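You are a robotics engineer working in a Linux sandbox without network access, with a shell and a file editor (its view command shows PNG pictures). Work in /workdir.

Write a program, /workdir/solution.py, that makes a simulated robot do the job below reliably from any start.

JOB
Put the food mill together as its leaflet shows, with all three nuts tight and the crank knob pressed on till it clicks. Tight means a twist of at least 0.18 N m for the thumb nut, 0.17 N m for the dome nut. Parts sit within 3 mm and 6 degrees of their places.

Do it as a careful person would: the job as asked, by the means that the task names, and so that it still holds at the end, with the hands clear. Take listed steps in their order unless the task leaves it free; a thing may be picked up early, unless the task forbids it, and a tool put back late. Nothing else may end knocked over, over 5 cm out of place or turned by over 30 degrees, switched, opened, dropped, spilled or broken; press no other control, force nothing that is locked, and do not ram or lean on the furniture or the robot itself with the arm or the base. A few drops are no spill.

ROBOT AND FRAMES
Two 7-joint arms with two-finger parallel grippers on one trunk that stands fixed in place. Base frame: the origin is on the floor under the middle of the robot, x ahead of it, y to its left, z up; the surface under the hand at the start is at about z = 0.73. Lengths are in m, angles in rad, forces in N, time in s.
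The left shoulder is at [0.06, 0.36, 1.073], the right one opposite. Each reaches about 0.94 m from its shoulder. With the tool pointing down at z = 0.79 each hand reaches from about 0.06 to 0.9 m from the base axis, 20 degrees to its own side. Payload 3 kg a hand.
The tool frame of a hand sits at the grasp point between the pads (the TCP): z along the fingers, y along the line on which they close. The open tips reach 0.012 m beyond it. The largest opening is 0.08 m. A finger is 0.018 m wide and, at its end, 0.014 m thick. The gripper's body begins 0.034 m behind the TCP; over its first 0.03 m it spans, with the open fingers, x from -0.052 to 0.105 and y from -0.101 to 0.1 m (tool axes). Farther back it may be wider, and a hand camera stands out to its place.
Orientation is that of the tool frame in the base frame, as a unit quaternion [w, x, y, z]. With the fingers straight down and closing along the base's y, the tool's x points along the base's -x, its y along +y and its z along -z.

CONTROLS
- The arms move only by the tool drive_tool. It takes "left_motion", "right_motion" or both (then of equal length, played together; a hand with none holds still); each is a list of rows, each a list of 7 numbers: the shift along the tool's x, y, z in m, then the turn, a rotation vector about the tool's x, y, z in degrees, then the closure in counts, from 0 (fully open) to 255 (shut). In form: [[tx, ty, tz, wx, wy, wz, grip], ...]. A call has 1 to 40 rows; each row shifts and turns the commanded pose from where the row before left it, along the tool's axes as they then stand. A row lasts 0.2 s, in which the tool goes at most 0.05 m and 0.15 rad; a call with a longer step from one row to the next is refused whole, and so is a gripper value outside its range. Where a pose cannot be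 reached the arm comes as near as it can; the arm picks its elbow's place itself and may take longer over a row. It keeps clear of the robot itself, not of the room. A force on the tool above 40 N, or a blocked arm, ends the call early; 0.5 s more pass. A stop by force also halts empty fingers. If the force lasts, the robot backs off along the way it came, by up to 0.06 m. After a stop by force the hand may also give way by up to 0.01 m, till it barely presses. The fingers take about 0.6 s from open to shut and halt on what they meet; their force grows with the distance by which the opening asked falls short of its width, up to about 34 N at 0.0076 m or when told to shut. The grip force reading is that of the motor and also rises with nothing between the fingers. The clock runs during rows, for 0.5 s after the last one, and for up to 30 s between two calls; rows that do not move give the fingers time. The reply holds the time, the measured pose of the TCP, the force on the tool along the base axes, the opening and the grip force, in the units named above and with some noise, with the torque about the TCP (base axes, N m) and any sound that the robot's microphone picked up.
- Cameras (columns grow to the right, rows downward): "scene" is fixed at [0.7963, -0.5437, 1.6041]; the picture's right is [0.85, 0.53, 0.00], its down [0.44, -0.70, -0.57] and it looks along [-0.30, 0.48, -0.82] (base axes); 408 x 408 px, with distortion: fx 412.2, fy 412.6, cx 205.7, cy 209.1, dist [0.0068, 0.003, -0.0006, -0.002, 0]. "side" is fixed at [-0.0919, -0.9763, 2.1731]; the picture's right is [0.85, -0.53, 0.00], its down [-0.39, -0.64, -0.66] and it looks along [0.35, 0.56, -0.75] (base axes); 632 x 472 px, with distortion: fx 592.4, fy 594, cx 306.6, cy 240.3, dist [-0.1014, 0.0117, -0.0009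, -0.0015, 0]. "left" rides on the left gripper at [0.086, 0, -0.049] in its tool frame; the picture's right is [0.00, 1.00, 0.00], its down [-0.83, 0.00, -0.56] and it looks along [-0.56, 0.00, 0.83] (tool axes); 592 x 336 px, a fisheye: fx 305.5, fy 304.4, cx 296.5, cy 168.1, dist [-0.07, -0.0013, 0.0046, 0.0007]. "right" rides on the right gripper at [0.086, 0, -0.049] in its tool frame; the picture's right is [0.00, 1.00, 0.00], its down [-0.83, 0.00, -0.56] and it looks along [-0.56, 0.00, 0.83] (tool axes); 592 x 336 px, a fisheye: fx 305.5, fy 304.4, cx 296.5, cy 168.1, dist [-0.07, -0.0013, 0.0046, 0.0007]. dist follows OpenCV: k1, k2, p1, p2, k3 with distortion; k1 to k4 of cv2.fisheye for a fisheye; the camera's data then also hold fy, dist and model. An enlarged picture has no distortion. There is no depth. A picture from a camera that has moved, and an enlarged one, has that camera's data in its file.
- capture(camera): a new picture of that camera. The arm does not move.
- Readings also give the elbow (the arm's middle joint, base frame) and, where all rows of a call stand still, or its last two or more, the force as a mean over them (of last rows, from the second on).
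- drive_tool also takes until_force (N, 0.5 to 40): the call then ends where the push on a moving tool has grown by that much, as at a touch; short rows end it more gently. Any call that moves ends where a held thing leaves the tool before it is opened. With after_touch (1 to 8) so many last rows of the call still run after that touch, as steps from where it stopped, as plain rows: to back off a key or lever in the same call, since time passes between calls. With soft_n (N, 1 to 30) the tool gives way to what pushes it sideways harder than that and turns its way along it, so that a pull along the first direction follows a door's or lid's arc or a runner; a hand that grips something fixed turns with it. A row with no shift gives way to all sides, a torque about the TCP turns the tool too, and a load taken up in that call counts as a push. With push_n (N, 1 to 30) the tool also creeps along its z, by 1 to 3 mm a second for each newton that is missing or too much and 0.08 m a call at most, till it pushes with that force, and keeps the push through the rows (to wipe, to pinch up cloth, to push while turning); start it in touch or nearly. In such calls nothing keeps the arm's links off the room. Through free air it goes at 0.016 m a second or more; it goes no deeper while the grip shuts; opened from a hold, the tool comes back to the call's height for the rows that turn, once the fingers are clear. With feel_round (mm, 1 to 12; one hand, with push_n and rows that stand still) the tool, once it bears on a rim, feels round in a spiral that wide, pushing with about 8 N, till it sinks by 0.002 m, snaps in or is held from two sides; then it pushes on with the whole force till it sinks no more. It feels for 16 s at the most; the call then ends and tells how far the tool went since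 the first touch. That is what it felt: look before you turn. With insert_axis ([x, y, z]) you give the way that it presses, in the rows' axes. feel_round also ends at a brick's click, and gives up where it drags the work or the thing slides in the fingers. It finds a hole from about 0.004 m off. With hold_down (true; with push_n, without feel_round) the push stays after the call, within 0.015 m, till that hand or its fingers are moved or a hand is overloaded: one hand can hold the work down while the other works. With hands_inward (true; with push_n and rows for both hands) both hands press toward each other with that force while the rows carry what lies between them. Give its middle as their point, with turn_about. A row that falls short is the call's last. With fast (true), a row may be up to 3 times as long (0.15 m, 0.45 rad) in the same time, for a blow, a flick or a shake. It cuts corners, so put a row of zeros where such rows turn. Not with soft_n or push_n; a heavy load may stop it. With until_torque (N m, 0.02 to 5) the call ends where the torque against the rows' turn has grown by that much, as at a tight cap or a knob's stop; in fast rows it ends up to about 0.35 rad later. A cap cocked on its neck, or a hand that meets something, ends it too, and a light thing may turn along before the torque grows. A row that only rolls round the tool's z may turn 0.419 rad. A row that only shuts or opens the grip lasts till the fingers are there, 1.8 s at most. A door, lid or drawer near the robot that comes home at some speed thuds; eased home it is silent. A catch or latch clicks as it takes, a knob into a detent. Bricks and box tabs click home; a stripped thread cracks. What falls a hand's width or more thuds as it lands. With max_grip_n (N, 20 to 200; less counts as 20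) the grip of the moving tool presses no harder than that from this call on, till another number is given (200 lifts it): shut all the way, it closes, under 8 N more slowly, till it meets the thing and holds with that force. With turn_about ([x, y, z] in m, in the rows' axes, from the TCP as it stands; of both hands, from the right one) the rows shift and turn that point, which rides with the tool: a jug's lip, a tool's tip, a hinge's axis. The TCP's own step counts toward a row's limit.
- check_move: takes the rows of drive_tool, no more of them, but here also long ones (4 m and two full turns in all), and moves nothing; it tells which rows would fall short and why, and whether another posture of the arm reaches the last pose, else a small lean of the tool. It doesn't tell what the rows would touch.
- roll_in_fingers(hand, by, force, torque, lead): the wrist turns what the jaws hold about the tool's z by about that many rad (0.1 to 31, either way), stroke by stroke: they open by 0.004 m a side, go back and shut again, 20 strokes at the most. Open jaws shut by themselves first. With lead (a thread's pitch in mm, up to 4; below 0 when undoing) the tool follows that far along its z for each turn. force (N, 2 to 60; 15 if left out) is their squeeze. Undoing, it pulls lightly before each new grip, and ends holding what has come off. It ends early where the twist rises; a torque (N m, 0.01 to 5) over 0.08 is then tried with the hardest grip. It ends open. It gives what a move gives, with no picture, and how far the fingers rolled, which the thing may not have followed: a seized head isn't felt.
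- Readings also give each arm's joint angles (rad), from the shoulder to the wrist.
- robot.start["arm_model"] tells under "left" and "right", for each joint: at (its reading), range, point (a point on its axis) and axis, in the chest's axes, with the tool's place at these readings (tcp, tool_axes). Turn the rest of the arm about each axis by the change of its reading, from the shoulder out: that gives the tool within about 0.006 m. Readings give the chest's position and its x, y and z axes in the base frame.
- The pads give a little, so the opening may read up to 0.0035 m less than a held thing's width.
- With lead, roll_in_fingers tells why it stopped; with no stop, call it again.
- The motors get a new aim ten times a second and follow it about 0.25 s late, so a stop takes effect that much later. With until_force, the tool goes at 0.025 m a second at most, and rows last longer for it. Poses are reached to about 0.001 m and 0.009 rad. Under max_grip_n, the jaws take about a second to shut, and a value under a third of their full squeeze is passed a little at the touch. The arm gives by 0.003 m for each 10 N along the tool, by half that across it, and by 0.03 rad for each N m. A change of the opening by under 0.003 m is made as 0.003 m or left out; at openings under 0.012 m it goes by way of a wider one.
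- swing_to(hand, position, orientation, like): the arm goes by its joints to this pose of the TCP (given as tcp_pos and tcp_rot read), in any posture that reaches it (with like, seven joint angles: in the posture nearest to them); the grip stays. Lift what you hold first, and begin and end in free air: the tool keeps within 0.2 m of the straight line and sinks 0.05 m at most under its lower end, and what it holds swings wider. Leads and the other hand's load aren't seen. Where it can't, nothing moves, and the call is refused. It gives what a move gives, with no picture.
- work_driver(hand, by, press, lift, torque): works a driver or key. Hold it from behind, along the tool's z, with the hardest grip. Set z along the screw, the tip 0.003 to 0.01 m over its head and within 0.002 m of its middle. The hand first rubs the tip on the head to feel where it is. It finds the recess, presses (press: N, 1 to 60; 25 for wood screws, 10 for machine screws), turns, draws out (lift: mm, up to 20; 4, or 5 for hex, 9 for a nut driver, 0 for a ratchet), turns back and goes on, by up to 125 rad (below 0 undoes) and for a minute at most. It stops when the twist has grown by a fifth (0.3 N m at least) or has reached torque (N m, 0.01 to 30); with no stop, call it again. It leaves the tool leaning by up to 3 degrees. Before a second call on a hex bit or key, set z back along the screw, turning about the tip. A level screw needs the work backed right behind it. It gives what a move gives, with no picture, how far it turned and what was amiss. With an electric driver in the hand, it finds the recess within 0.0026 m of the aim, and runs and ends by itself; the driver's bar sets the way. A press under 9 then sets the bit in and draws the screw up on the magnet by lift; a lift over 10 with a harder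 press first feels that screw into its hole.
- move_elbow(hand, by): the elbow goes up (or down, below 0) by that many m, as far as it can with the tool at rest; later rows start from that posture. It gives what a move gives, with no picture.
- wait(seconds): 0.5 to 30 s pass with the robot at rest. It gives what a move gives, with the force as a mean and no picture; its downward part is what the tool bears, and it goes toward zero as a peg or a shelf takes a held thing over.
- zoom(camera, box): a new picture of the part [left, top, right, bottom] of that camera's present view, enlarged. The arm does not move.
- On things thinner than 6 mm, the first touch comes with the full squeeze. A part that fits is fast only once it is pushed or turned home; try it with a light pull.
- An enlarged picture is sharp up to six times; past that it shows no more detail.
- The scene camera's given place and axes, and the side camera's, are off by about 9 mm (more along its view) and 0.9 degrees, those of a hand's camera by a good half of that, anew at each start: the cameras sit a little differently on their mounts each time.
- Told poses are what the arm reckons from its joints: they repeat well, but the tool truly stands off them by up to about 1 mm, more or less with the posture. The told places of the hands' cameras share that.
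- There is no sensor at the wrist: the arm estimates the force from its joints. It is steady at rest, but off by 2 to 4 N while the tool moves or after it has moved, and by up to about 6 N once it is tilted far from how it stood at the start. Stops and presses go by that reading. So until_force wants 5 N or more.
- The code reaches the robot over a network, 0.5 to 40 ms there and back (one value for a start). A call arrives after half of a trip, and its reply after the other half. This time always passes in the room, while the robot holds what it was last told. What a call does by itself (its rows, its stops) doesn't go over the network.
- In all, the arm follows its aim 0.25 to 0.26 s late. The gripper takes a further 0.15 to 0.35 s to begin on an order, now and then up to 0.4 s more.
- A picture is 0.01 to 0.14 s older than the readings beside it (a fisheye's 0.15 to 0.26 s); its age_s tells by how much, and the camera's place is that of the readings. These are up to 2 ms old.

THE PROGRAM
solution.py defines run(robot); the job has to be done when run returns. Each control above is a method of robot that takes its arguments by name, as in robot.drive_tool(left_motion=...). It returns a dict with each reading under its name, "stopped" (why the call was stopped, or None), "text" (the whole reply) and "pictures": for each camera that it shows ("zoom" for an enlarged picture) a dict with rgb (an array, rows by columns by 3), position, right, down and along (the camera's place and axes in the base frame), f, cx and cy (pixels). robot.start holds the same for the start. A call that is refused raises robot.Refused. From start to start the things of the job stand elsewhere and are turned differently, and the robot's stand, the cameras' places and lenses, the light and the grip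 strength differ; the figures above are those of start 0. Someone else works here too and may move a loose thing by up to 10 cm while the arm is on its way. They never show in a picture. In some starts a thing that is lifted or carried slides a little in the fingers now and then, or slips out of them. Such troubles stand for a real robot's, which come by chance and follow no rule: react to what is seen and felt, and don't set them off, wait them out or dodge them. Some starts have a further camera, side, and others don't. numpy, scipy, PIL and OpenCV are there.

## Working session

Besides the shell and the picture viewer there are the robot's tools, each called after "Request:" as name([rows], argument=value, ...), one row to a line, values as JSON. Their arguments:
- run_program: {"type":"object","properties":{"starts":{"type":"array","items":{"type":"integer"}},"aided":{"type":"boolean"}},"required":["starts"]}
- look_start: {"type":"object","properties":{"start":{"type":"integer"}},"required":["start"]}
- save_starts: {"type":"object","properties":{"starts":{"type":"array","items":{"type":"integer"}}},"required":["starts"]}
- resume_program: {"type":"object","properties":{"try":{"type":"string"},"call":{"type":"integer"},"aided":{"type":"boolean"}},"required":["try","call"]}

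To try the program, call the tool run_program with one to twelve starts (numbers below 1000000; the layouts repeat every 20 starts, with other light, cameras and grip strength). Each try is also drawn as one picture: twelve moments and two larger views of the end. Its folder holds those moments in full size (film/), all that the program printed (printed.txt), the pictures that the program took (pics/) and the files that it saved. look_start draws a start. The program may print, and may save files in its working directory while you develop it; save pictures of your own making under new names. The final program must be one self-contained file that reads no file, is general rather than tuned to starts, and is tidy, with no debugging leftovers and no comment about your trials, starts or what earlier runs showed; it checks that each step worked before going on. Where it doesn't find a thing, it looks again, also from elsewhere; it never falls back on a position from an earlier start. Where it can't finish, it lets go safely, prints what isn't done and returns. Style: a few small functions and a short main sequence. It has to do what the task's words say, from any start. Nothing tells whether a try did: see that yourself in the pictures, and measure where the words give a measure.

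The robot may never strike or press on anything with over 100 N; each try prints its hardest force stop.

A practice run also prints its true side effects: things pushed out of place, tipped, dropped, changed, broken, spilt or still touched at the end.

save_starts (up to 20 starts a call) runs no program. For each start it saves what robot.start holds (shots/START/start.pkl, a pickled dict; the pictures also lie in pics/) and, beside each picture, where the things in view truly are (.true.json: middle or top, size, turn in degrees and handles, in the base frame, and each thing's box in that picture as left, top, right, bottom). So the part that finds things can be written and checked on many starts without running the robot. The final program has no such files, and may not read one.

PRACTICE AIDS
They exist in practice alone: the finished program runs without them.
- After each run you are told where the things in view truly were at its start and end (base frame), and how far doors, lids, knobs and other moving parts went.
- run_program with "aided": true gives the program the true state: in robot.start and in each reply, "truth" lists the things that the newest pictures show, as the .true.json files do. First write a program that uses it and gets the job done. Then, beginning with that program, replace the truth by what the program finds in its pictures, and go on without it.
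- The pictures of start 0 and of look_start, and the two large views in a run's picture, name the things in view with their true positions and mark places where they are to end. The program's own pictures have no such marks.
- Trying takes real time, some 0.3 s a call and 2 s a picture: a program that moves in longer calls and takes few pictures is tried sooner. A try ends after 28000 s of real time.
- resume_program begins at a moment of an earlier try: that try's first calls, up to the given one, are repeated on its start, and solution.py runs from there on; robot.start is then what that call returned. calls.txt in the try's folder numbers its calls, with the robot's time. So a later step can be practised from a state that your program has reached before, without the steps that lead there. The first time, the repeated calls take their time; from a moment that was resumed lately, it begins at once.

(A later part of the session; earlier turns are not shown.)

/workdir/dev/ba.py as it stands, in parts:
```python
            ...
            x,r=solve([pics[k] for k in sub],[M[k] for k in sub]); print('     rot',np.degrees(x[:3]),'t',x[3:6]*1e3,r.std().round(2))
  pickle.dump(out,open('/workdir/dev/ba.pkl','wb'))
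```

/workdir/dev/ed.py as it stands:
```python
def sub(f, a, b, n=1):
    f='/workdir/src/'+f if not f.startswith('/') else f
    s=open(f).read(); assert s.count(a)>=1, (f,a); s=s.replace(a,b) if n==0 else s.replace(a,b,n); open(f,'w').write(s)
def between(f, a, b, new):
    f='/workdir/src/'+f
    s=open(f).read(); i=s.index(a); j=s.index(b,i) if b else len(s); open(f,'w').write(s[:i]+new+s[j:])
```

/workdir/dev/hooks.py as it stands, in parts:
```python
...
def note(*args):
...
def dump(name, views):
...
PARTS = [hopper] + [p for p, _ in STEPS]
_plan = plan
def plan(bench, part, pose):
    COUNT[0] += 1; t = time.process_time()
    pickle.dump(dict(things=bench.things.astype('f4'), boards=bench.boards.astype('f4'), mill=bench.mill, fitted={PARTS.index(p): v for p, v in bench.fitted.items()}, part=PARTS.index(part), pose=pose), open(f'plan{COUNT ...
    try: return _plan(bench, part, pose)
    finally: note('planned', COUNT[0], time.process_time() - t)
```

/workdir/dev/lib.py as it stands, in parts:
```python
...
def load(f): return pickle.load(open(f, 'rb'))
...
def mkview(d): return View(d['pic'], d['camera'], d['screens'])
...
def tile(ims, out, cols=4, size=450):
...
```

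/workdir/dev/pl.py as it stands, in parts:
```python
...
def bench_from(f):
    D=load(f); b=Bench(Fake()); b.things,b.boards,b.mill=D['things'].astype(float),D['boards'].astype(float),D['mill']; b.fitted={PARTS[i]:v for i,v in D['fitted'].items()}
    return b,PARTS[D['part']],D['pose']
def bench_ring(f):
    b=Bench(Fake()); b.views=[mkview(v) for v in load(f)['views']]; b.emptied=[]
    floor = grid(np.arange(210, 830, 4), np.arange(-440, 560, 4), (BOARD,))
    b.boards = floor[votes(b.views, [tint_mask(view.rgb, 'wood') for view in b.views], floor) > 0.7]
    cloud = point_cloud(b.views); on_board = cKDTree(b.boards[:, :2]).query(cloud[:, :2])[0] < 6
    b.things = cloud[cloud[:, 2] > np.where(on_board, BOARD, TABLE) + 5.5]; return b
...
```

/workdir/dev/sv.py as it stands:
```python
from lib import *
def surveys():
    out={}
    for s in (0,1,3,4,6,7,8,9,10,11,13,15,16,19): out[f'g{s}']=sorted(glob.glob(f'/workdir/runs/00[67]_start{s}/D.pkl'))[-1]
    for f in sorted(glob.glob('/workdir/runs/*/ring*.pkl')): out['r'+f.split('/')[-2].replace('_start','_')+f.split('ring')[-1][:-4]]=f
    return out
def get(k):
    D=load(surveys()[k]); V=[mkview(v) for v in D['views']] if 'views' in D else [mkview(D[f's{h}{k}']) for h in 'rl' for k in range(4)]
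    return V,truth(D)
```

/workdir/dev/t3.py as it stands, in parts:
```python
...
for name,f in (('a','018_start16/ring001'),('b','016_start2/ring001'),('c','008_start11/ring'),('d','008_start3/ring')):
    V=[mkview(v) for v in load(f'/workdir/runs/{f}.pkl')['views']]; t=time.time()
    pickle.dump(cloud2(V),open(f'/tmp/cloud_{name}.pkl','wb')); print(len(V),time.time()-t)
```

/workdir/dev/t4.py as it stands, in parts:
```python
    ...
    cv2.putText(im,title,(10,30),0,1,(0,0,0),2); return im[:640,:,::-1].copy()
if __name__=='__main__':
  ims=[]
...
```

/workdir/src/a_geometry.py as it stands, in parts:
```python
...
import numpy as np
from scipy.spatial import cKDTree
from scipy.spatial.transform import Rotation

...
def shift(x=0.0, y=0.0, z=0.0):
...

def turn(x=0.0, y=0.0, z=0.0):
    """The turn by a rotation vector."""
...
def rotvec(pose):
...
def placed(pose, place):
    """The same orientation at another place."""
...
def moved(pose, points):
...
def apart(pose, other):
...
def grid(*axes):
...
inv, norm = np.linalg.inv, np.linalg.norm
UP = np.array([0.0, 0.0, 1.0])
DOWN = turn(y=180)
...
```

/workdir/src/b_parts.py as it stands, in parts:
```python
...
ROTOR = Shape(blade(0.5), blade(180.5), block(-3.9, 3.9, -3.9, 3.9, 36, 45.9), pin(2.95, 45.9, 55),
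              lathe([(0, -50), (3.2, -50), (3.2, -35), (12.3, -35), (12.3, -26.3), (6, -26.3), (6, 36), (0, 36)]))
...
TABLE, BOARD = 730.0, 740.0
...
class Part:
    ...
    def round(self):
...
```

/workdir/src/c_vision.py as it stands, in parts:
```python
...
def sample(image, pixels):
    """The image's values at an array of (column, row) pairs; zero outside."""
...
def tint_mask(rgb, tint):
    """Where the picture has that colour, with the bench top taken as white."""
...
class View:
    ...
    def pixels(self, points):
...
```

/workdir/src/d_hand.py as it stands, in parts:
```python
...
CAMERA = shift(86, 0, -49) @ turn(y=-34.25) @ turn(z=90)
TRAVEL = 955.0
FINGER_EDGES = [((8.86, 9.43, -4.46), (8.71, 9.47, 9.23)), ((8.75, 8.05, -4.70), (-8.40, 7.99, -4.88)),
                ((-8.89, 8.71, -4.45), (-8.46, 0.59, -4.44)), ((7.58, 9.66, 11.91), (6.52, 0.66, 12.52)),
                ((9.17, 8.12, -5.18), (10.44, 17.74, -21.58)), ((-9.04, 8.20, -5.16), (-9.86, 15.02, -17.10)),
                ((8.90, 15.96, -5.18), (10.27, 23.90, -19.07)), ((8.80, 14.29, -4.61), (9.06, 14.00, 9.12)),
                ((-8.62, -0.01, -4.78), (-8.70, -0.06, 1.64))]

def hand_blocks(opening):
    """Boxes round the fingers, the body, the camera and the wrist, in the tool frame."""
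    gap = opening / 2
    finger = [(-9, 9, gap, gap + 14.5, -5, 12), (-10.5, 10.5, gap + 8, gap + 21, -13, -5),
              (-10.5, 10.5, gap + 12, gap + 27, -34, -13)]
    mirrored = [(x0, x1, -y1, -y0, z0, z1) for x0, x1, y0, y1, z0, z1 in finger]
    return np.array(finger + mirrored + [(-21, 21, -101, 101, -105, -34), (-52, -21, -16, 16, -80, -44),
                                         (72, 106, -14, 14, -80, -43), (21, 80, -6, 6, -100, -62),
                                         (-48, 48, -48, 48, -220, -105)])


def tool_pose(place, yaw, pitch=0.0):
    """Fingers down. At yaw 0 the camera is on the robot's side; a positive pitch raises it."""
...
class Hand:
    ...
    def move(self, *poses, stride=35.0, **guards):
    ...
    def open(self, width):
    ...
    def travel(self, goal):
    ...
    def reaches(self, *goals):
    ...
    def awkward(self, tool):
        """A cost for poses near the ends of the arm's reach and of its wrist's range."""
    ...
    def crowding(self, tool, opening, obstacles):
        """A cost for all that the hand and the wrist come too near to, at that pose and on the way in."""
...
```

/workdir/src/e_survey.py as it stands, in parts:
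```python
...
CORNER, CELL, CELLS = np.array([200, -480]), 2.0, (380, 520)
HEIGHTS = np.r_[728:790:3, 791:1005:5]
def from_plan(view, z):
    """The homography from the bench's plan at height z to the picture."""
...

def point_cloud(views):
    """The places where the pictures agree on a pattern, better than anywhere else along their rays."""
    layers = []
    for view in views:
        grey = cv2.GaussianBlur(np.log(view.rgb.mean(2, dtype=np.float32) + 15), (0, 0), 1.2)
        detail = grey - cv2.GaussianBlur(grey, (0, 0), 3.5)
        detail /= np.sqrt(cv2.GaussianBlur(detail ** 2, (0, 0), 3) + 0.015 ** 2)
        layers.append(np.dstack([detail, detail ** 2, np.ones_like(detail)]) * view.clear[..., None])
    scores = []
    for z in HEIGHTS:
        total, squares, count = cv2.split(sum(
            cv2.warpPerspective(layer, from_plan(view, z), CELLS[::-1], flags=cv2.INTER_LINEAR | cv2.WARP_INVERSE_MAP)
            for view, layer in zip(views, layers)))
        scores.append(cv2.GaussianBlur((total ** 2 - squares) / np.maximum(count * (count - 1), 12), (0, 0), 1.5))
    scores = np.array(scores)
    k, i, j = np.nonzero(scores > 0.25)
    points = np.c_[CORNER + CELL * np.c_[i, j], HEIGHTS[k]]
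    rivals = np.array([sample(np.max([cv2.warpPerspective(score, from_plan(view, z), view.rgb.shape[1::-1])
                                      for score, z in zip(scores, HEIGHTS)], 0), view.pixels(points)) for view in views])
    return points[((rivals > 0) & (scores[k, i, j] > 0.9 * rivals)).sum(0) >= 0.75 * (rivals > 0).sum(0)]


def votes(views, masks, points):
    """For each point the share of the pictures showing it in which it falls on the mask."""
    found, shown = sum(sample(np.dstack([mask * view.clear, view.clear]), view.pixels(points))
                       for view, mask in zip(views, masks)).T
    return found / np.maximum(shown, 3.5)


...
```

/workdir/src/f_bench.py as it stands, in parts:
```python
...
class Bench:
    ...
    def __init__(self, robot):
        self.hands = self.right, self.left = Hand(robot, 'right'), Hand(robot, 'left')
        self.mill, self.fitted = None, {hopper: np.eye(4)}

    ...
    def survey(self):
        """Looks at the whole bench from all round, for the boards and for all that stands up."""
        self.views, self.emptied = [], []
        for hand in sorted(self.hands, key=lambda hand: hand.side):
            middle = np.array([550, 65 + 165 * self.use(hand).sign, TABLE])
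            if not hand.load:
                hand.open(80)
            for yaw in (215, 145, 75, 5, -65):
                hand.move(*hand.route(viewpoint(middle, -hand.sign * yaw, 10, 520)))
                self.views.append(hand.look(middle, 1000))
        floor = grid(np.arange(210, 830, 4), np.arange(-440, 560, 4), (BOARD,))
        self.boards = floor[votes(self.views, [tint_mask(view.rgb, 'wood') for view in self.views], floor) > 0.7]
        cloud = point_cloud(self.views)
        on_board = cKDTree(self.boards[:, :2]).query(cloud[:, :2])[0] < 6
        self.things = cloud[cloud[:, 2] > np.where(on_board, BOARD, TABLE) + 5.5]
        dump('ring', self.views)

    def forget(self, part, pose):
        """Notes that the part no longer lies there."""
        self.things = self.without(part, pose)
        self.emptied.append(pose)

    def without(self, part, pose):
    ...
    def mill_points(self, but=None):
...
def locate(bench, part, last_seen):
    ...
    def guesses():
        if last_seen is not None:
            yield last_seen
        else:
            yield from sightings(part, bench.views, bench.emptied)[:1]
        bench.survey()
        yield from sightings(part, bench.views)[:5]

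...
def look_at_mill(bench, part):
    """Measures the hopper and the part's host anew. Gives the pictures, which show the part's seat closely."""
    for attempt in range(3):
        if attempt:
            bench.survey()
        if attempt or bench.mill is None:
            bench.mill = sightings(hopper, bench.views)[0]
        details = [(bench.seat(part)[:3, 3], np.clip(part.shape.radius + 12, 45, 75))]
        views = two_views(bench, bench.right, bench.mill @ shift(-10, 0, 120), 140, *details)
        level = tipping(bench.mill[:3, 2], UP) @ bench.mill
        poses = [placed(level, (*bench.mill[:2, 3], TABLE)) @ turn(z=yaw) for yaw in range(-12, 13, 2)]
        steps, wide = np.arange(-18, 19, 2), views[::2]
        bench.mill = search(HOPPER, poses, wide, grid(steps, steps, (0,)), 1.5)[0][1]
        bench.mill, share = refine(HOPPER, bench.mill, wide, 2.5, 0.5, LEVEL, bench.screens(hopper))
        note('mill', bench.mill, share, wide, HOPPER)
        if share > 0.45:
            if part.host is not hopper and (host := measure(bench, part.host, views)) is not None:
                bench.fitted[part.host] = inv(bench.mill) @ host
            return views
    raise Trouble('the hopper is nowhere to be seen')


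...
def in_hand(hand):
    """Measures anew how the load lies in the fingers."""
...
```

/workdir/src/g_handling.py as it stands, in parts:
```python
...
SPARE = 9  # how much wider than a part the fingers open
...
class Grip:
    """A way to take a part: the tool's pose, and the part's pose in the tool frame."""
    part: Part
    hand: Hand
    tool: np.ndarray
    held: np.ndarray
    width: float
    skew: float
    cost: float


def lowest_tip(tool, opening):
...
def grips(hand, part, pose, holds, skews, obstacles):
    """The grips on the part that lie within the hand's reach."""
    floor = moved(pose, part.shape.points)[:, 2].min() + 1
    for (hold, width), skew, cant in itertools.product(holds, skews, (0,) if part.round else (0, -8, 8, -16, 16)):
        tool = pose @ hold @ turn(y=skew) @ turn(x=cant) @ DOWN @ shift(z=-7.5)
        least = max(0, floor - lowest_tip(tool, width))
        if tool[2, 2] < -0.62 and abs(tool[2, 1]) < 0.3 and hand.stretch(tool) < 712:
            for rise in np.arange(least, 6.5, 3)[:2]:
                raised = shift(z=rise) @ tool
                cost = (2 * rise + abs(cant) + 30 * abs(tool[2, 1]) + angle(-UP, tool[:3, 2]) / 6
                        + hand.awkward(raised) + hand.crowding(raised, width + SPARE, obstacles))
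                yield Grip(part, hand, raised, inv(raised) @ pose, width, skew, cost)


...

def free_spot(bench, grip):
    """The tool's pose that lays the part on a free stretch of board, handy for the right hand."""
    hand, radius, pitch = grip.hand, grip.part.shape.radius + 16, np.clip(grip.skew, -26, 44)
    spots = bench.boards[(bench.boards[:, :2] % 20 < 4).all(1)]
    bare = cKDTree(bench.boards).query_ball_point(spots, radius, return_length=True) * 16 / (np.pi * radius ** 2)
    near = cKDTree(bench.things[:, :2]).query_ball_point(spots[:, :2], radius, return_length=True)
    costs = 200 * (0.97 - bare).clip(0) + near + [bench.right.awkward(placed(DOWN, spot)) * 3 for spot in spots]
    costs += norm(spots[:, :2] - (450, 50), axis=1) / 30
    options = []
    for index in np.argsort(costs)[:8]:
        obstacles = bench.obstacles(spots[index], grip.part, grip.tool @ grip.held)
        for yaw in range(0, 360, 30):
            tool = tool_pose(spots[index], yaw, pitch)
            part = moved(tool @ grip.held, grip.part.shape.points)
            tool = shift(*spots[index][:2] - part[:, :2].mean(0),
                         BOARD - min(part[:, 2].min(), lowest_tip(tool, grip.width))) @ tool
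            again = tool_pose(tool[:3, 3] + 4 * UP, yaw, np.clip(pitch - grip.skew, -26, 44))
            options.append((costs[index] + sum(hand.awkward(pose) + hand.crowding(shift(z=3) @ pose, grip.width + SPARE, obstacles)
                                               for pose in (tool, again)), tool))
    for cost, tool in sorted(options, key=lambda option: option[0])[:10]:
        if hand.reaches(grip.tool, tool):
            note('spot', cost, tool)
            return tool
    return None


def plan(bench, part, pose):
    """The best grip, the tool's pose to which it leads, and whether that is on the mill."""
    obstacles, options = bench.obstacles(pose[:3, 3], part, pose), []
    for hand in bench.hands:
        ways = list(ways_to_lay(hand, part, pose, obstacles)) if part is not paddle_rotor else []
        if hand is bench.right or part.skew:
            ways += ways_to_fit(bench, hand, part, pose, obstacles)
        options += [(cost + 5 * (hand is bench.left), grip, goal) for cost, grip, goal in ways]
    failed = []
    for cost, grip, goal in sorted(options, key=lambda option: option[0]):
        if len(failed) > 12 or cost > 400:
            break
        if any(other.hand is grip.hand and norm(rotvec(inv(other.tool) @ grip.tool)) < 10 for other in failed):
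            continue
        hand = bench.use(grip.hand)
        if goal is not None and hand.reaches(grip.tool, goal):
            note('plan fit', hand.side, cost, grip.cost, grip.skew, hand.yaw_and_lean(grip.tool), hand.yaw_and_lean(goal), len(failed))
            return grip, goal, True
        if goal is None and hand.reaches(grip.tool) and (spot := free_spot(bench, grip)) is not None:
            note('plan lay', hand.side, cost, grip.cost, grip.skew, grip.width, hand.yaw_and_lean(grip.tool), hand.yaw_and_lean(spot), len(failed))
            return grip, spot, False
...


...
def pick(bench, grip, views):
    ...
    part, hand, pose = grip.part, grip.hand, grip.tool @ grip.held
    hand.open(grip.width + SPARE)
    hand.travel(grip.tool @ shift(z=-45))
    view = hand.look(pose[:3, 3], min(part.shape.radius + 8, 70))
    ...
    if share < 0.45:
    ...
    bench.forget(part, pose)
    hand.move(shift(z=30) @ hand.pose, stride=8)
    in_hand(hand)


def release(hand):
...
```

View /workdir/v/map.png

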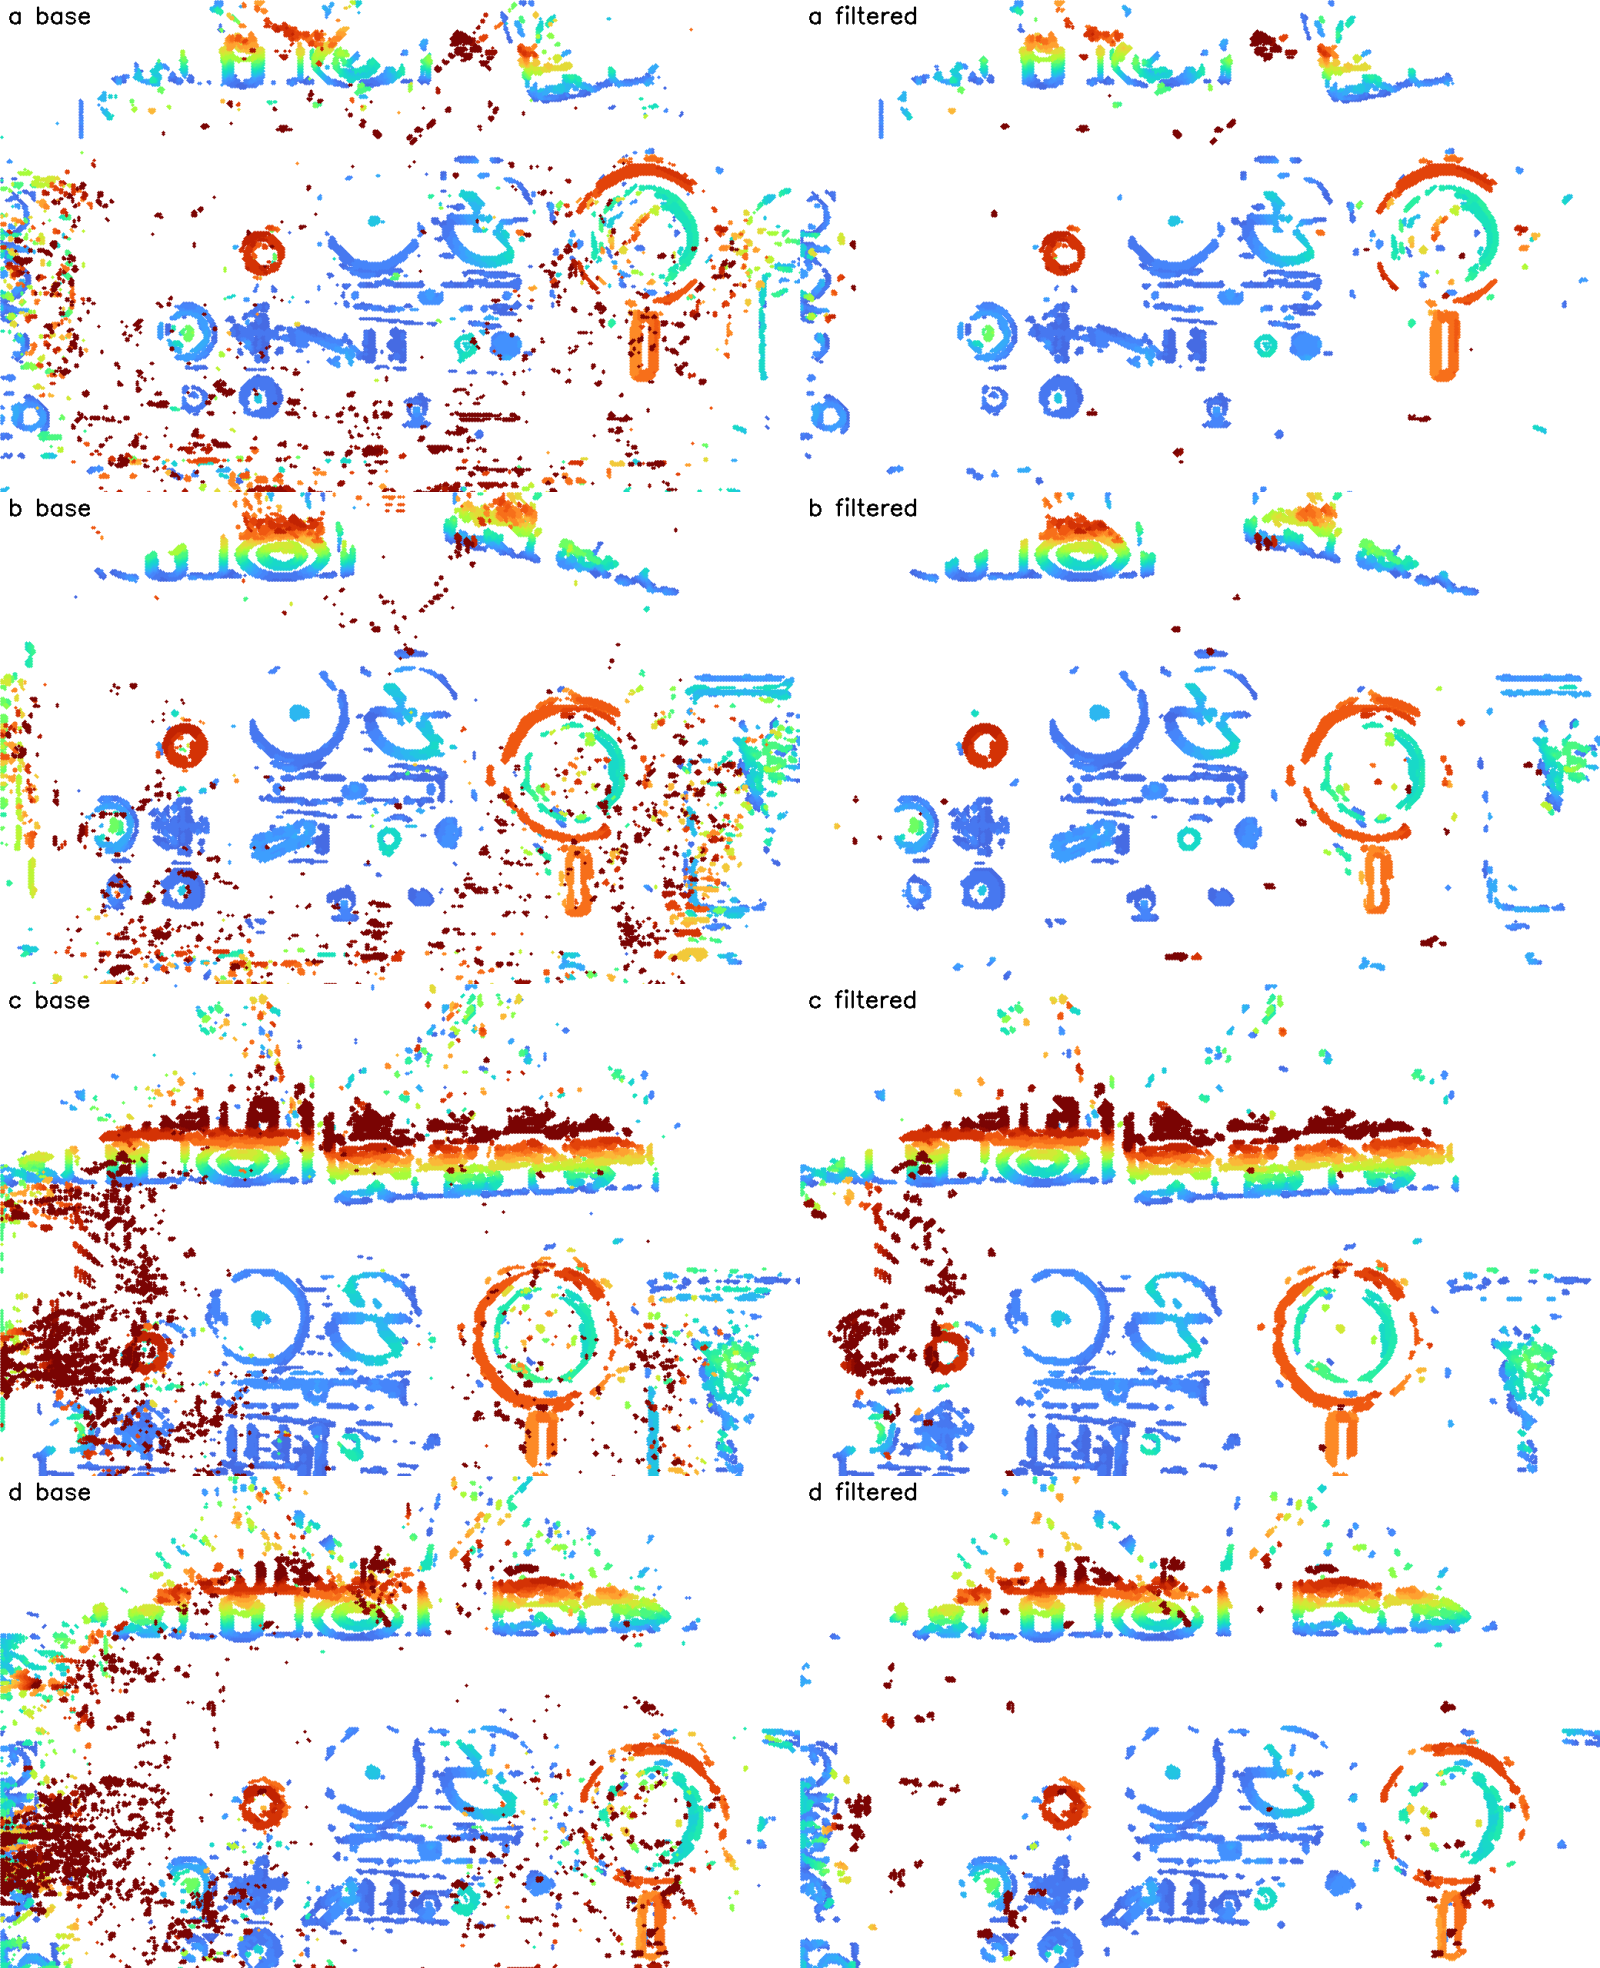

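```bash
cd /workdir && python - <<'EOF'
import sys; sys.path.insert(0,'/workdir/dev')
from ed import *
sub('a_geometry.py','from scipy.spatial import cKDTree\n','from scipy import ndimage\nfrom scipy.spatial import cKDTree\n')
between('e_survey.py','def point_cloud','def votes','''def agreement(views):
    """For each height and each cell of the plan, how well the pictures agree on a pattern there."""
    layers = []
    for view in views:
        grey = cv2.GaussianBlur(np.log(view.rgb.mean(2, dtype=np.float32) + 15), (0, 0), 1.2)
        detail = grey - cv2.GaussianBlur(grey, (0, 0), 3.5)
        detail /= np.sqrt(cv2.GaussianBlur(detail ** 2, (0, 0), 3) + 0.015 ** 2)
        layers.append(np.dstack([detail, detail ** 2, np.ones_like(detail)]) * view.clear[..., None])
    scores = []
    for z in HEIGHTS:
        total, squares, count = cv2.split(sum(
            cv2.warpPerspective(layer, from_plan(view, z), CELLS[::-1], flags=cv2.INTER_LINEAR | cv2.WARP_INVERSE_MAP)
            for view, layer in zip(views, layers)))
        scores.append(cv2.GaussianBlur((total ** 2 - squares) / np.maximum(count * (count - 1), 12), (0, 0), 1.5))
    return np.array(scores)


def point_cloud(views):
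    """Patches where the pictures agree best along their rays, and do not show bare wood behind."""
    scores = agreement(views)
    kept = scores > 0.25
    k, i, j = np.nonzero(kept)
    points = np.c_[CORNER + CELL * np.c_[i, j], HEIGHTS[k]]
    shown, best, wood = 0, 0, 0
    for view in views:
        rivals = np.max([cv2.warpPerspective(score, from_plan(view, z), view.rgb.shape[1::-1])
                         for score, z in zip(scores, HEIGHTS)], 0)
        layers = np.dstack([view.clear, rivals, cv2.erode(tint_mask(view.rgb, 'wood'), np.ones((7, 7)))])
        clear, rival, bare = sample(layers, view.pixels(points)).T
        shown, best, wood = shown + clear, best + clear * (scores[kept] > 0.9 * rival), wood + clear * bare
    kept[k, i, j] = (shown > 3.5) & (best >= 0.75 * shown) & ((wood < 0.5) | (points[:, 2] < BOARD + 25))
    patches = ndimage.label(kept, np.ones((3, 3, 3)))[0][k, i, j]
    return points[(patches > 0) & (np.bincount(patches)[patches] > 12 + (points[:, 2] - 780).clip(0))]


def surfaces(views):
    """Points on the bare boards, and on the bare top that surrounds them."""
    plan = grid(np.arange(200, 840, 4), np.arange(-440, 560, 4), (0,)).reshape(160, -1, 3)
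    wood, white = (votes(views, [tint_mask(view.rgb, tint) for view in views], plan + z * UP).T
                   for tint, z in (('wood', BOARD), ('white', TABLE)))
    patches = ndimage.label(np.pad(ndimage.binary_opening(wood > 0.7, iterations=2), 3, constant_values=True))[0]
    outside = ndimage.binary_propagation(patches == 1, mask=np.pad(ndimage.binary_dilation(patches[3:-3, 3:-3] == 1), 3, constant_values=True))
    return plan[(patches[3:-3, 3:-3] > 1)] + BOARD * UP, plan[white > 0.85] + TABLE * UP


''')
EOF
cat > dev/t5.py <<'EOF'
from pl import *
import sv
from multiprocessing import Pool
def one(f):
    V=[mkview(v) for v in load(f)['views']] if '/' in f else sv.get(f)[0]
    cloud=point_cloud(V); boards,table=surfaces(V)
    im=np.full((760,1040,3),200,np.uint8); P=lambda p:(int((560-p[1])),int((960-p[0])))
    for p in table: cv2.circle(im,P(p),3,(255,255,255),-1)
    for p in boards: cv2.circle(im,P(p),3,(170,210,235),-1)
    on_board = cKDTree(boards[:, :2]).query(cloud[:, :2])[0] < 6
    pts = cloud[cloud[:, 2] > np.where(on_board, BOARD, TABLE) + 5.5]; pts=pts[np.argsort(pts[:,2])]
    col=cv2.applyColorMap(np.clip((pts[:,2]-730)/150*255,0,255).astype(np.uint8),cv2.COLORMAP_TURBO)[:,0]
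    for p,c in zip(pts,col): cv2.circle(im,P(p),1,c.tolist(),-1)
    cv2.putText(im,f[-28:],(10,30),0,1,(0,0,0),2); return im[:,:,::-1].copy()
if __name__=='__main__':
    fs=[f'/workdir/runs/{f}.pkl' if '/' in f else f for f in sys.argv[1:]]
    tile(Pool(2).map(one,fs),'map.png',2,900)
EOF
cd dev && OMP_NUM_THREADS=1 OPENBLAS_NUM_THREADS=1 python t5.py 018_start16/ring001 016_start2/ring001 008_start11/ring 008_start3/ring
```

```text
(no output)
```

View /workdir/v/map.png

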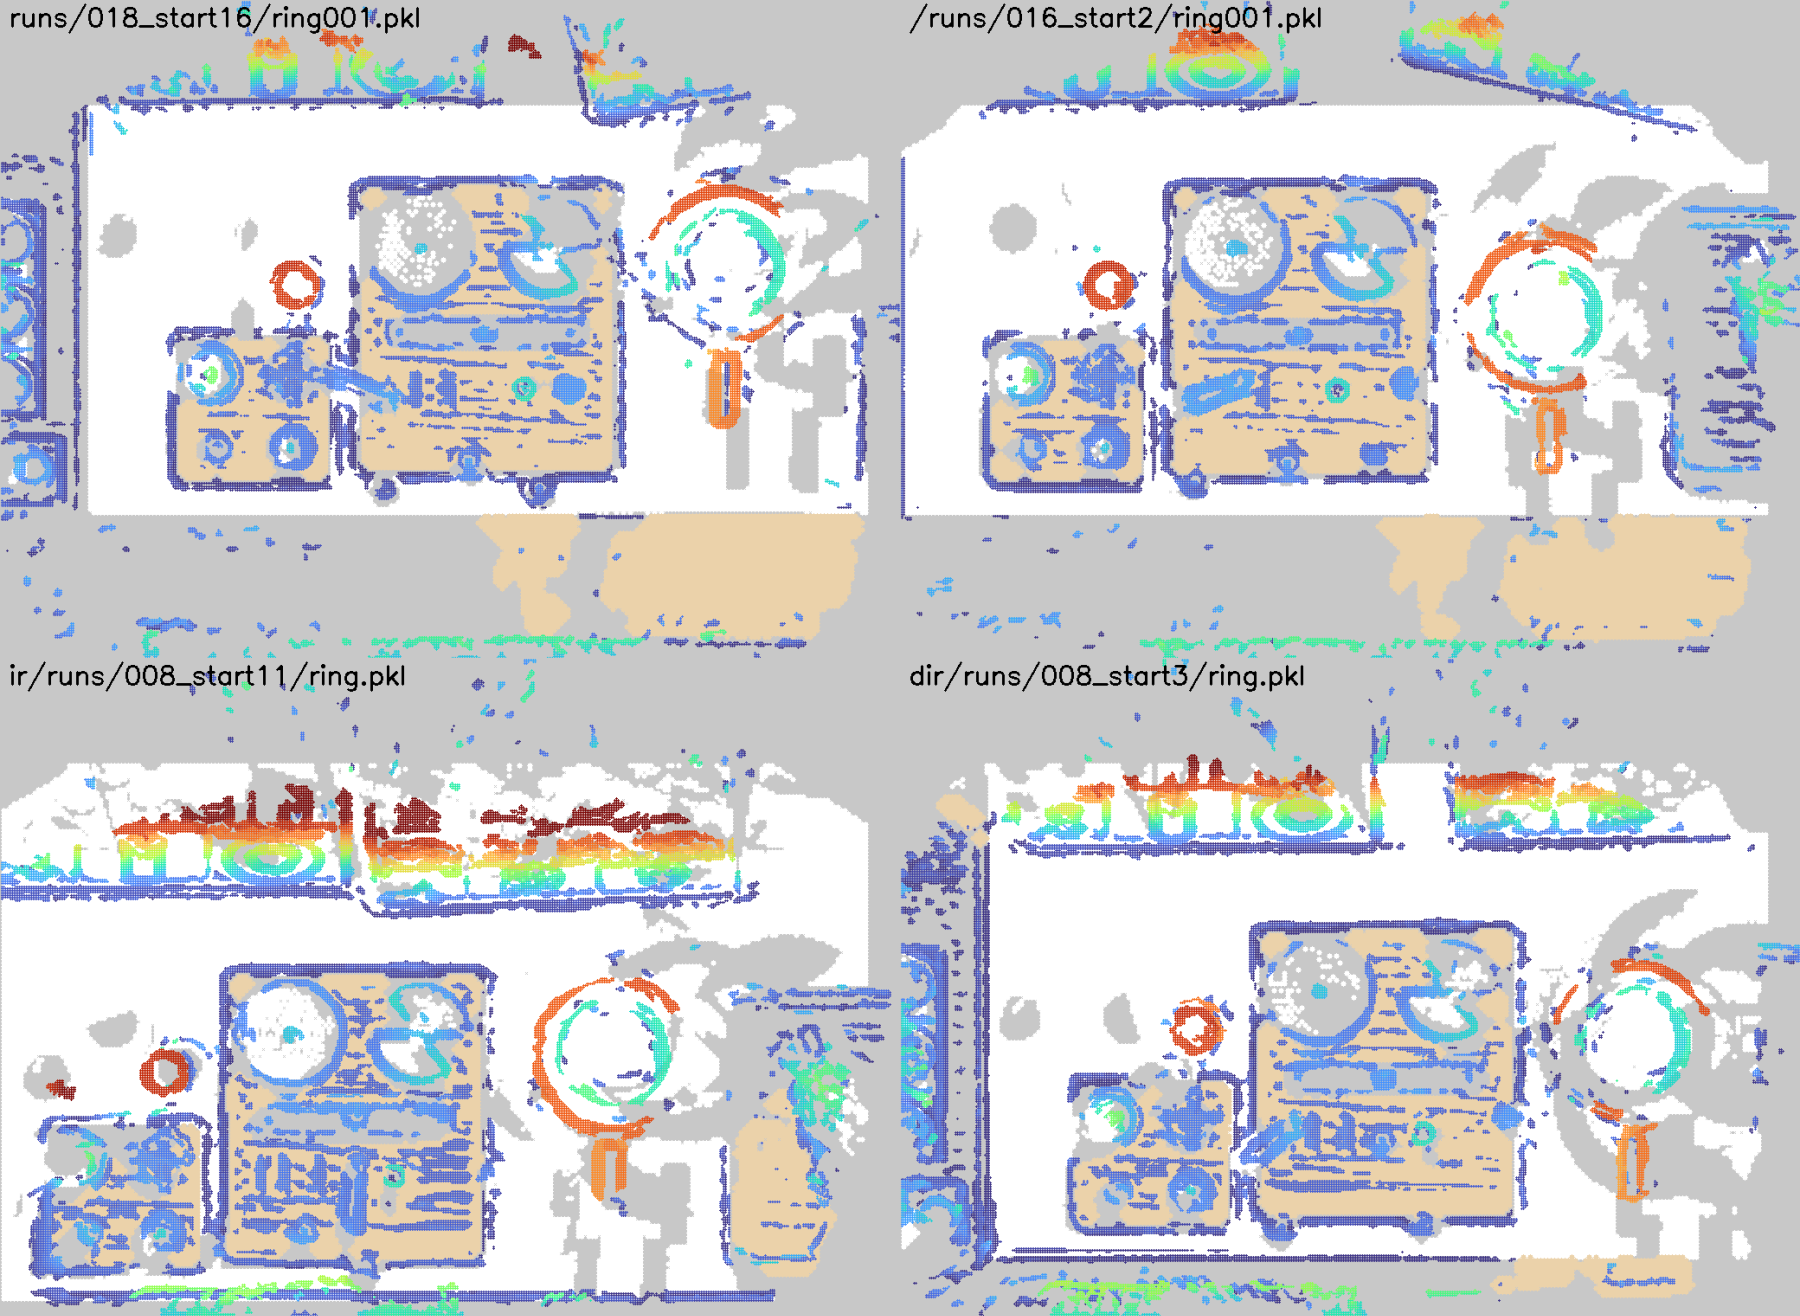

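```bash
cd /workdir && python - <<'EOF'
import sys; sys.path.insert(0,'/workdir/dev')
from ed import *
between('e_survey.py','def surfaces','def votes','''def surfaces(views):
    """Points on the bare boards, and on the bare white top round them."""
    plan = grid(np.arange(200, 840, 4), np.arange(-440, 560, 4), (0,)).reshape(160, -1, 3)
    wood, white = (votes(views, [tint_mask(view.rgb, tint) for view in views], plan + z * UP).T > 0.75
                   for tint, z in (('wood', BOARD), ('white', TABLE)))
    on_top = np.outer(white.mean(1) > 0.12, white.mean(0) > 0.12)
    return plan[wood & on_top] + BOARD * UP, plan[white & on_top] + TABLE * UP


''')
sub('e_survey.py',"""    return points[(patches > 0) & (np.bincount(patches)[patches] > 12 + (points[:, 2] - 780).clip(0))]""",
"""    global DBG; DBG = (points, wood / (shown + 1e-6), scores[k, i, j], patches)
    return points[(patches > 0) & (np.bincount(patches)[patches] > 12 + (points[:, 2] - 780).clip(0))]""")
EOF
cat > dev/t6.py <<'EOF'
from pl import *
import lib
for f in ('018_start16/ring001','008_start11/ring'):
    V=[mkview(v) for v in load(f'/workdir/runs/{f}.pkl')['views']]
    point_cloud(V); b,t=surfaces(V); p,w,s,pa=lib.DBG
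    on=(cKDTree(b[:,:2]).query(p[:,:2])[0]<4)&(pa>0)
    for name,m in (('wood',on&(w>.9)),('mixed',on&(w<=.9)&(w>.3)),('other',on&(w<=.3))):
        print(name,[(int(z),int((m&(p[:,2]==z)).sum()),round(float(s[m&(p[:,2]==z)].mean()),2)) for z in HEIGHTS[:12] if (m&(p[:,2]==z)).any()])
EOF
cd dev; python t6.py
```

```text
wood [(728, 2, 0.37), (731, 7, 0.36), (734, 14, 0.32), (737, 63, 0.46), (740, 772, 0.5), (743, 3209, 0.47), (746, 1384, 0.52), (749, 872, 0.49), (752, 329, 0.47), (755, 57, 0.41), (758, 1, 0.38), (761, 2, 0.36)]
mixed [(728, 5, 0.41), (731, 13, 0.51), (734, 85, 0.48), (737, 165, 0.44), (740, 379, 0.45), (743, 741, 0.45), (746, 521, 0.45), (749, 339, 0.49), (752, 222, 0.48), (755, 89, 0.47), (758, 21, 0.51), (761, 16, 0.44)]
other [(728, 8, 0.73), (731, 33, 0.54), (734, 467, 0.59), (737, 929, 0.6), (740, 196, 0.67), (743, 57, 0.52), (746, 67, 0.56), (749, 202, 0.51), (752, 249, 0.5), (755, 170, 0.49), (758, 77, 0.51), (761, 37, 0.58)]
wood [(728, 2, 0.42), (731, 9, 0.46), (734, 47, 0.46), (737, 128, 0.48), (740, 724, 0.49), (743, 1479, 0.53), (746, 2740, 0.5), (749, 1290, 0.51), (752, 420, 0.57), (755, 130, 0.57), (758, 45, 0.41), (761, 33, 0.41)]
mixed [(728, 15, 0.44), (731, 16, 0.53), (734, 82, 0.48), (737, 383, 0.44), (740, 777, 0.44), (743, 943, 0.53), (746, 1061, 0.52), (749, 841, 0.6), (752, 504, 0.62), (755, 115, 0.59), (758, 31, 0.4), (761, 6, 0.34)]
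other [(728, 12, 0.48), (731, 25, 0.48), (734, 156, 0.58), (737, 621, 0.63), (740, 722, 0.75), (743, 588, 0.65), (746, 359, 0.7), (749, 509, 0.69), (752, 689, 0.63), (755, 542, 0.65), (758, 288, 0.68), (761, 62, 0.6)]
```

```bash
cd /workdir && python - <<'EOF'
import glob,json
zs={}
for f in glob.glob('shots/*/pics/*scene*.true.json')+glob.glob('shots/*/*scene*.true.json'):
    d=json.load(open(f)); d=d if isinstance(d,list) else d.get('things',d)
    for t in d:
        if t['name'] in('mill hopper','mill parts board'): zs.setdefault(t['name'],[]).append(round((t.get('centre') or t.get('middle'))[2],4))
print({k:(len(v),min(v),max(v)) for k,v in zs.items()})
EOF
cat > dev/t7.py <<'EOF'
from pl import *
import sv, copy
def layers_of(views):
    L=[]
    for view in views:
        grey = cv2.GaussianBlur(np.log(view.rgb.mean(2, dtype=np.float32) + 15), (0, 0), 1.2)
        detail = grey - cv2.GaussianBlur(grey, (0, 0), 3.5)
        detail /= np.sqrt(cv2.GaussianBlur(detail ** 2, (0, 0), 3) + 0.015 ** 2)
        L.append(np.dstack([detail, detail ** 2, np.ones_like(detail)]) * view.clear[..., None])
    return L
for f in ['018_start16/ring001','017_start16/ring001','016_start2/ring001','008_start11/ring','008_start3/ring']:
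    V=[mkview(v) for v in load(f'/workdir/runs/{f}.pkl')['views']]; b,_=surfaces(V)
    inner=b[cKDTree(b).query_ball_point(b,9,return_length=True)>=21]
    out=[]
    for H in (V[:5],V[5:]):
        L=layers_of(H); sc=[]; D=np.arange(-1.2,1.21,.05)
        for d in D:
            fix=inv(CAMERA)@turn(y=d)@CAMERA; tot=0
            for v,l in zip(H,L):
                w=copy.copy(v); w.camera=v.camera@fix; w.eye=w.camera[:3,3]; tot=tot+sample(l,w.pixels(inner))
            t,s,c=tot.T; sc.append(((t**2-s)/np.maximum(c*(c-1),12)).mean())
        sc=np.array(sc); out.append((round(D[sc.argmax()],2),round(float(sc.max()),3),round(float(sc[24]),3),round(float(np.median(sc)),3)))
    print(f,out)
EOF
cd dev; python t7.py
```

```text
{'mill hopper': (20, 0.799, 0.799), 'mill parts board': (18, 0.744, 0.744)}
018_start16/ring001 [(np.float64(0.15), 0.311, 0.283, 0.047), (np.float64(0.3), 0.266, 0.175, 0.044)]
017_start16/ring001 [(np.float64(0.15), 0.316, 0.285, 0.044), (np.float64(0.3), 0.213, 0.139, 0.03)]
016_start2/ring001 [(np.float64(0.2), 0.369, 0.318, 0.07), (np.float64(0.1), 0.242, 0.227, 0.045)]
008_start11/ring [(np.float64(0.2), 0.188, 0.147, 0.023), (np.float64(0.35), 0.256, 0.146, 0.065)]
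008_start3/ring [(np.float64(0.2), 0.266, 0.217, 0.045), (np.float64(0.25), 0.24, 0.18, 0.075)]
```

```bash
cd /workdir && python - <<'EOF'
import sys; sys.path.insert(0,'/workdir/dev')
from ed import *
from lib import *
F=moved(turn(y=0.21),np.array(FINGER_EDGES)).round(2)
it=[f'(({a[0]:.2f}, {a[1]:.2f}, {a[2]:.2f}), ({b[0]:.2f}, {b[1]:.2f}, {b[2]:.2f}))' for a,b in F]
txt='FINGER_EDGES = ['+',\n                '.join(', '.join(it[i:i+2]) for i in range(0,9,2))+']\n\n\n'
between('d_hand.py','FINGER_EDGES = [','def hand_blocks',txt); print(txt)
sub('e_survey.py',"    global DBG; DBG = (points, wood / (shown + 1e-6), scores[k, i, j], patches)\n","")
between('f_bench.py',"        floor = grid(np.arange(210","    def forget","""        self.boards, self.top = surfaces(self.views)
        cloud = point_cloud(self.views)
        by_board = cKDTree(self.boards[:, :2]).query(cloud[:, :2])[0] < 9
        self.things = cloud[cloud[:, 2] > np.where(by_board, BOARD, TABLE) + 7.5]
        dump('ring', self.views)
        if paddle_rotor not in self.fitted:  # its thin, mirroring shaft does not show in the cloud
            self.things = np.concatenate([self.things, moved(self.sightings(paddle_rotor)[0], ROTOR.points)])

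    def sightings(self, part):
        if part not in self.sighted:
            self.sighted[part] = sightings(part, self.views, self.emptied)
        return self.sighted[part]

""")
sub('f_bench.py',"self.views, self.emptied = [], []","self.views, self.emptied, self.sighted = [], [], {}")
sub('f_bench.py',"yield from sightings(part, bench.views, bench.emptied)[:1]","yield from bench.sightings(part)[:2]")
sub('f_bench.py',"yield from sightings(part, bench.views)[:5]","yield from bench.sightings(part)[:5]")
sub('f_bench.py',"sightings(hopper, bench.views)[0]","bench.sightings(hopper)[0]")
between('g_handling.py','def free_spot','def plan','''def free_spot(bench, grip):
    """The tool's pose that lays the part on a free stretch of the bench, handy for the right hand."""
    hand, radius, pitch = grip.hand, grip.part.shape.radius + 18, np.clip(grip.skew, -26, 44)
    pose, spots = grip.tool @ grip.held, []
    things = cKDTree(np.concatenate([bench.without(grip.part, pose), bench.mill_points()])[:, :2])
    for surface, dislike in ((bench.boards, 0), (bench.top, 15)):
        some = surface[(surface[:, :2] % 20 < 4).all(1)]
        bare = cKDTree(surface).query_ball_point(some, radius, return_length=True) * 16 / (np.pi * radius ** 2)
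        costs = 300 * (0.96 - bare).clip(0) + things.query_ball_point(some[:, :2], radius, return_length=True) / 3
        spots += zip(costs + dislike + norm(some[:, :2] - (450, 0), axis=1) / 20, some)
    options = []
    for cost, spot in sorted(spots, key=lambda pair: pair[0] + 3 * bench.right.awkward(placed(DOWN, pair[1])))[:12]:
        obstacles = bench.obstacles(spot, grip.part, pose)
        for yaw in range(0, 360, 30):
            tool = tool_pose(spot, yaw, pitch) @ turn(x=-grip.cant)
            points = moved(tool @ grip.held, grip.part.shape.points)
            lowest = min(points[:, 2].min(), lowest_tip(tool, grip.width))
            tool = shift(*spot - (*points[:, :2].mean(0), lowest)) @ tool
            again = tool_pose(tool[:3, 3], yaw, np.clip(pitch - grip.skew, -26, 44))
            options.append((cost + sum(hand.awkward(stop) + hand.crowding(shift(z=4) @ stop, grip.width + SPARE, obstacles)
                                       for stop in (tool, again)), tool))
    for cost, tool in sorted(options, key=lambda option: option[0])[:10]:
        if hand.reaches(grip.tool, tool):
            note('spot', cost, tool)
            return tool
    return None


''')
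sub('g_handling.py',"    skew: float\n    cost","    skew: float\n    cant: float\n    cost")
sub('g_handling.py',"width, skew, cost)","width, skew, cant, cost)")
sub('g_handling.py',"""        options += [(cost + 5 * (hand is bench.left), grip, goal) for cost, grip, goal in ways]
""","""        options += [(cost + 5 * (hand is bench.left) + 25 * sum(alike(grip, miss) for miss in bench.misses), grip, goal)
                    for cost, grip, goal in ways]
""")
sub('g_handling.py',"if len(failed) > 12 or cost > 400:","if len(failed) > 12 or cost > 250:")
sub('g_handling.py',"if any(other.hand is grip.hand and norm(rotvec(inv(other.tool) @ grip.tool)) < 10 for other in failed):","if any(alike(grip, other) for other in failed):")
sub('g_handling.py',"def plan(",'''def alike(grip, other):
    return grip.hand is other.hand and apart(grip.tool, other.tool) < 12 and norm(rotvec(inv(other.tool) @ grip.tool)) < 18


def plan(''')
sub('g_handling.py',"    hand.open(grip.width + SPARE)\n    hand.travel(grip.tool @ shift(z=-45))","    bench.misses.append(grip)\n    hand.open(grip.width + SPARE)\n    hand.travel(grip.tool @ shift(z=-45))")
sub('g_handling.py',"    hand.move(shift(z=30) @ hand.pose, stride=8)\n    in_hand(hand)\n","    hand.move(shift(z=30) @ hand.pose, stride=8)\n    in_hand(hand)\n    bench.misses.clear()\n")
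sub('f_bench.py',"self.mill, self.fitted = None, {hopper: np.eye(4)}","self.mill, self.fitted, self.misses = None, {hopper: np.eye(4)}, []")
sub('/workdir/dev/hooks.py',"boards=bench.boards.astype('f4'),","boards=bench.boards.astype('f4'), top=bench.top.astype('f4'),")
sub('/workdir/dev/pl.py',"b.fitted={PARTS","b.top=D['top'].astype(float); b.fitted={PARTS")
EOF
./build.sh
```

```text
FINGER_EDGES = [((8.84, 9.43, -4.49), (8.74, 9.47, 9.20)), ((8.73, 8.05, -4.73), (-8.42, 7.99, -4.85)),
                ((-8.91, 8.71, -4.42), (-8.48, 0.59, -4.41)), ((7.62, 9.66, 11.88), (6.57, 0.66, 12.50)),
                ((9.15, 8.12, -5.21), (10.36, 17.74, -21.62)), ((-9.06, 8.20, -5.13), (-9.92, 15.02, -17.06)),
                ((8.88, 15.96, -5.21), (10.20, 23.90, -19.11)), ((8.78, 14.29, -4.64), (9.09, 14.00, 9.09)),
                ((-8.64, -0.01, -4.75), (-8.69, -0.06, 1.67))]
```

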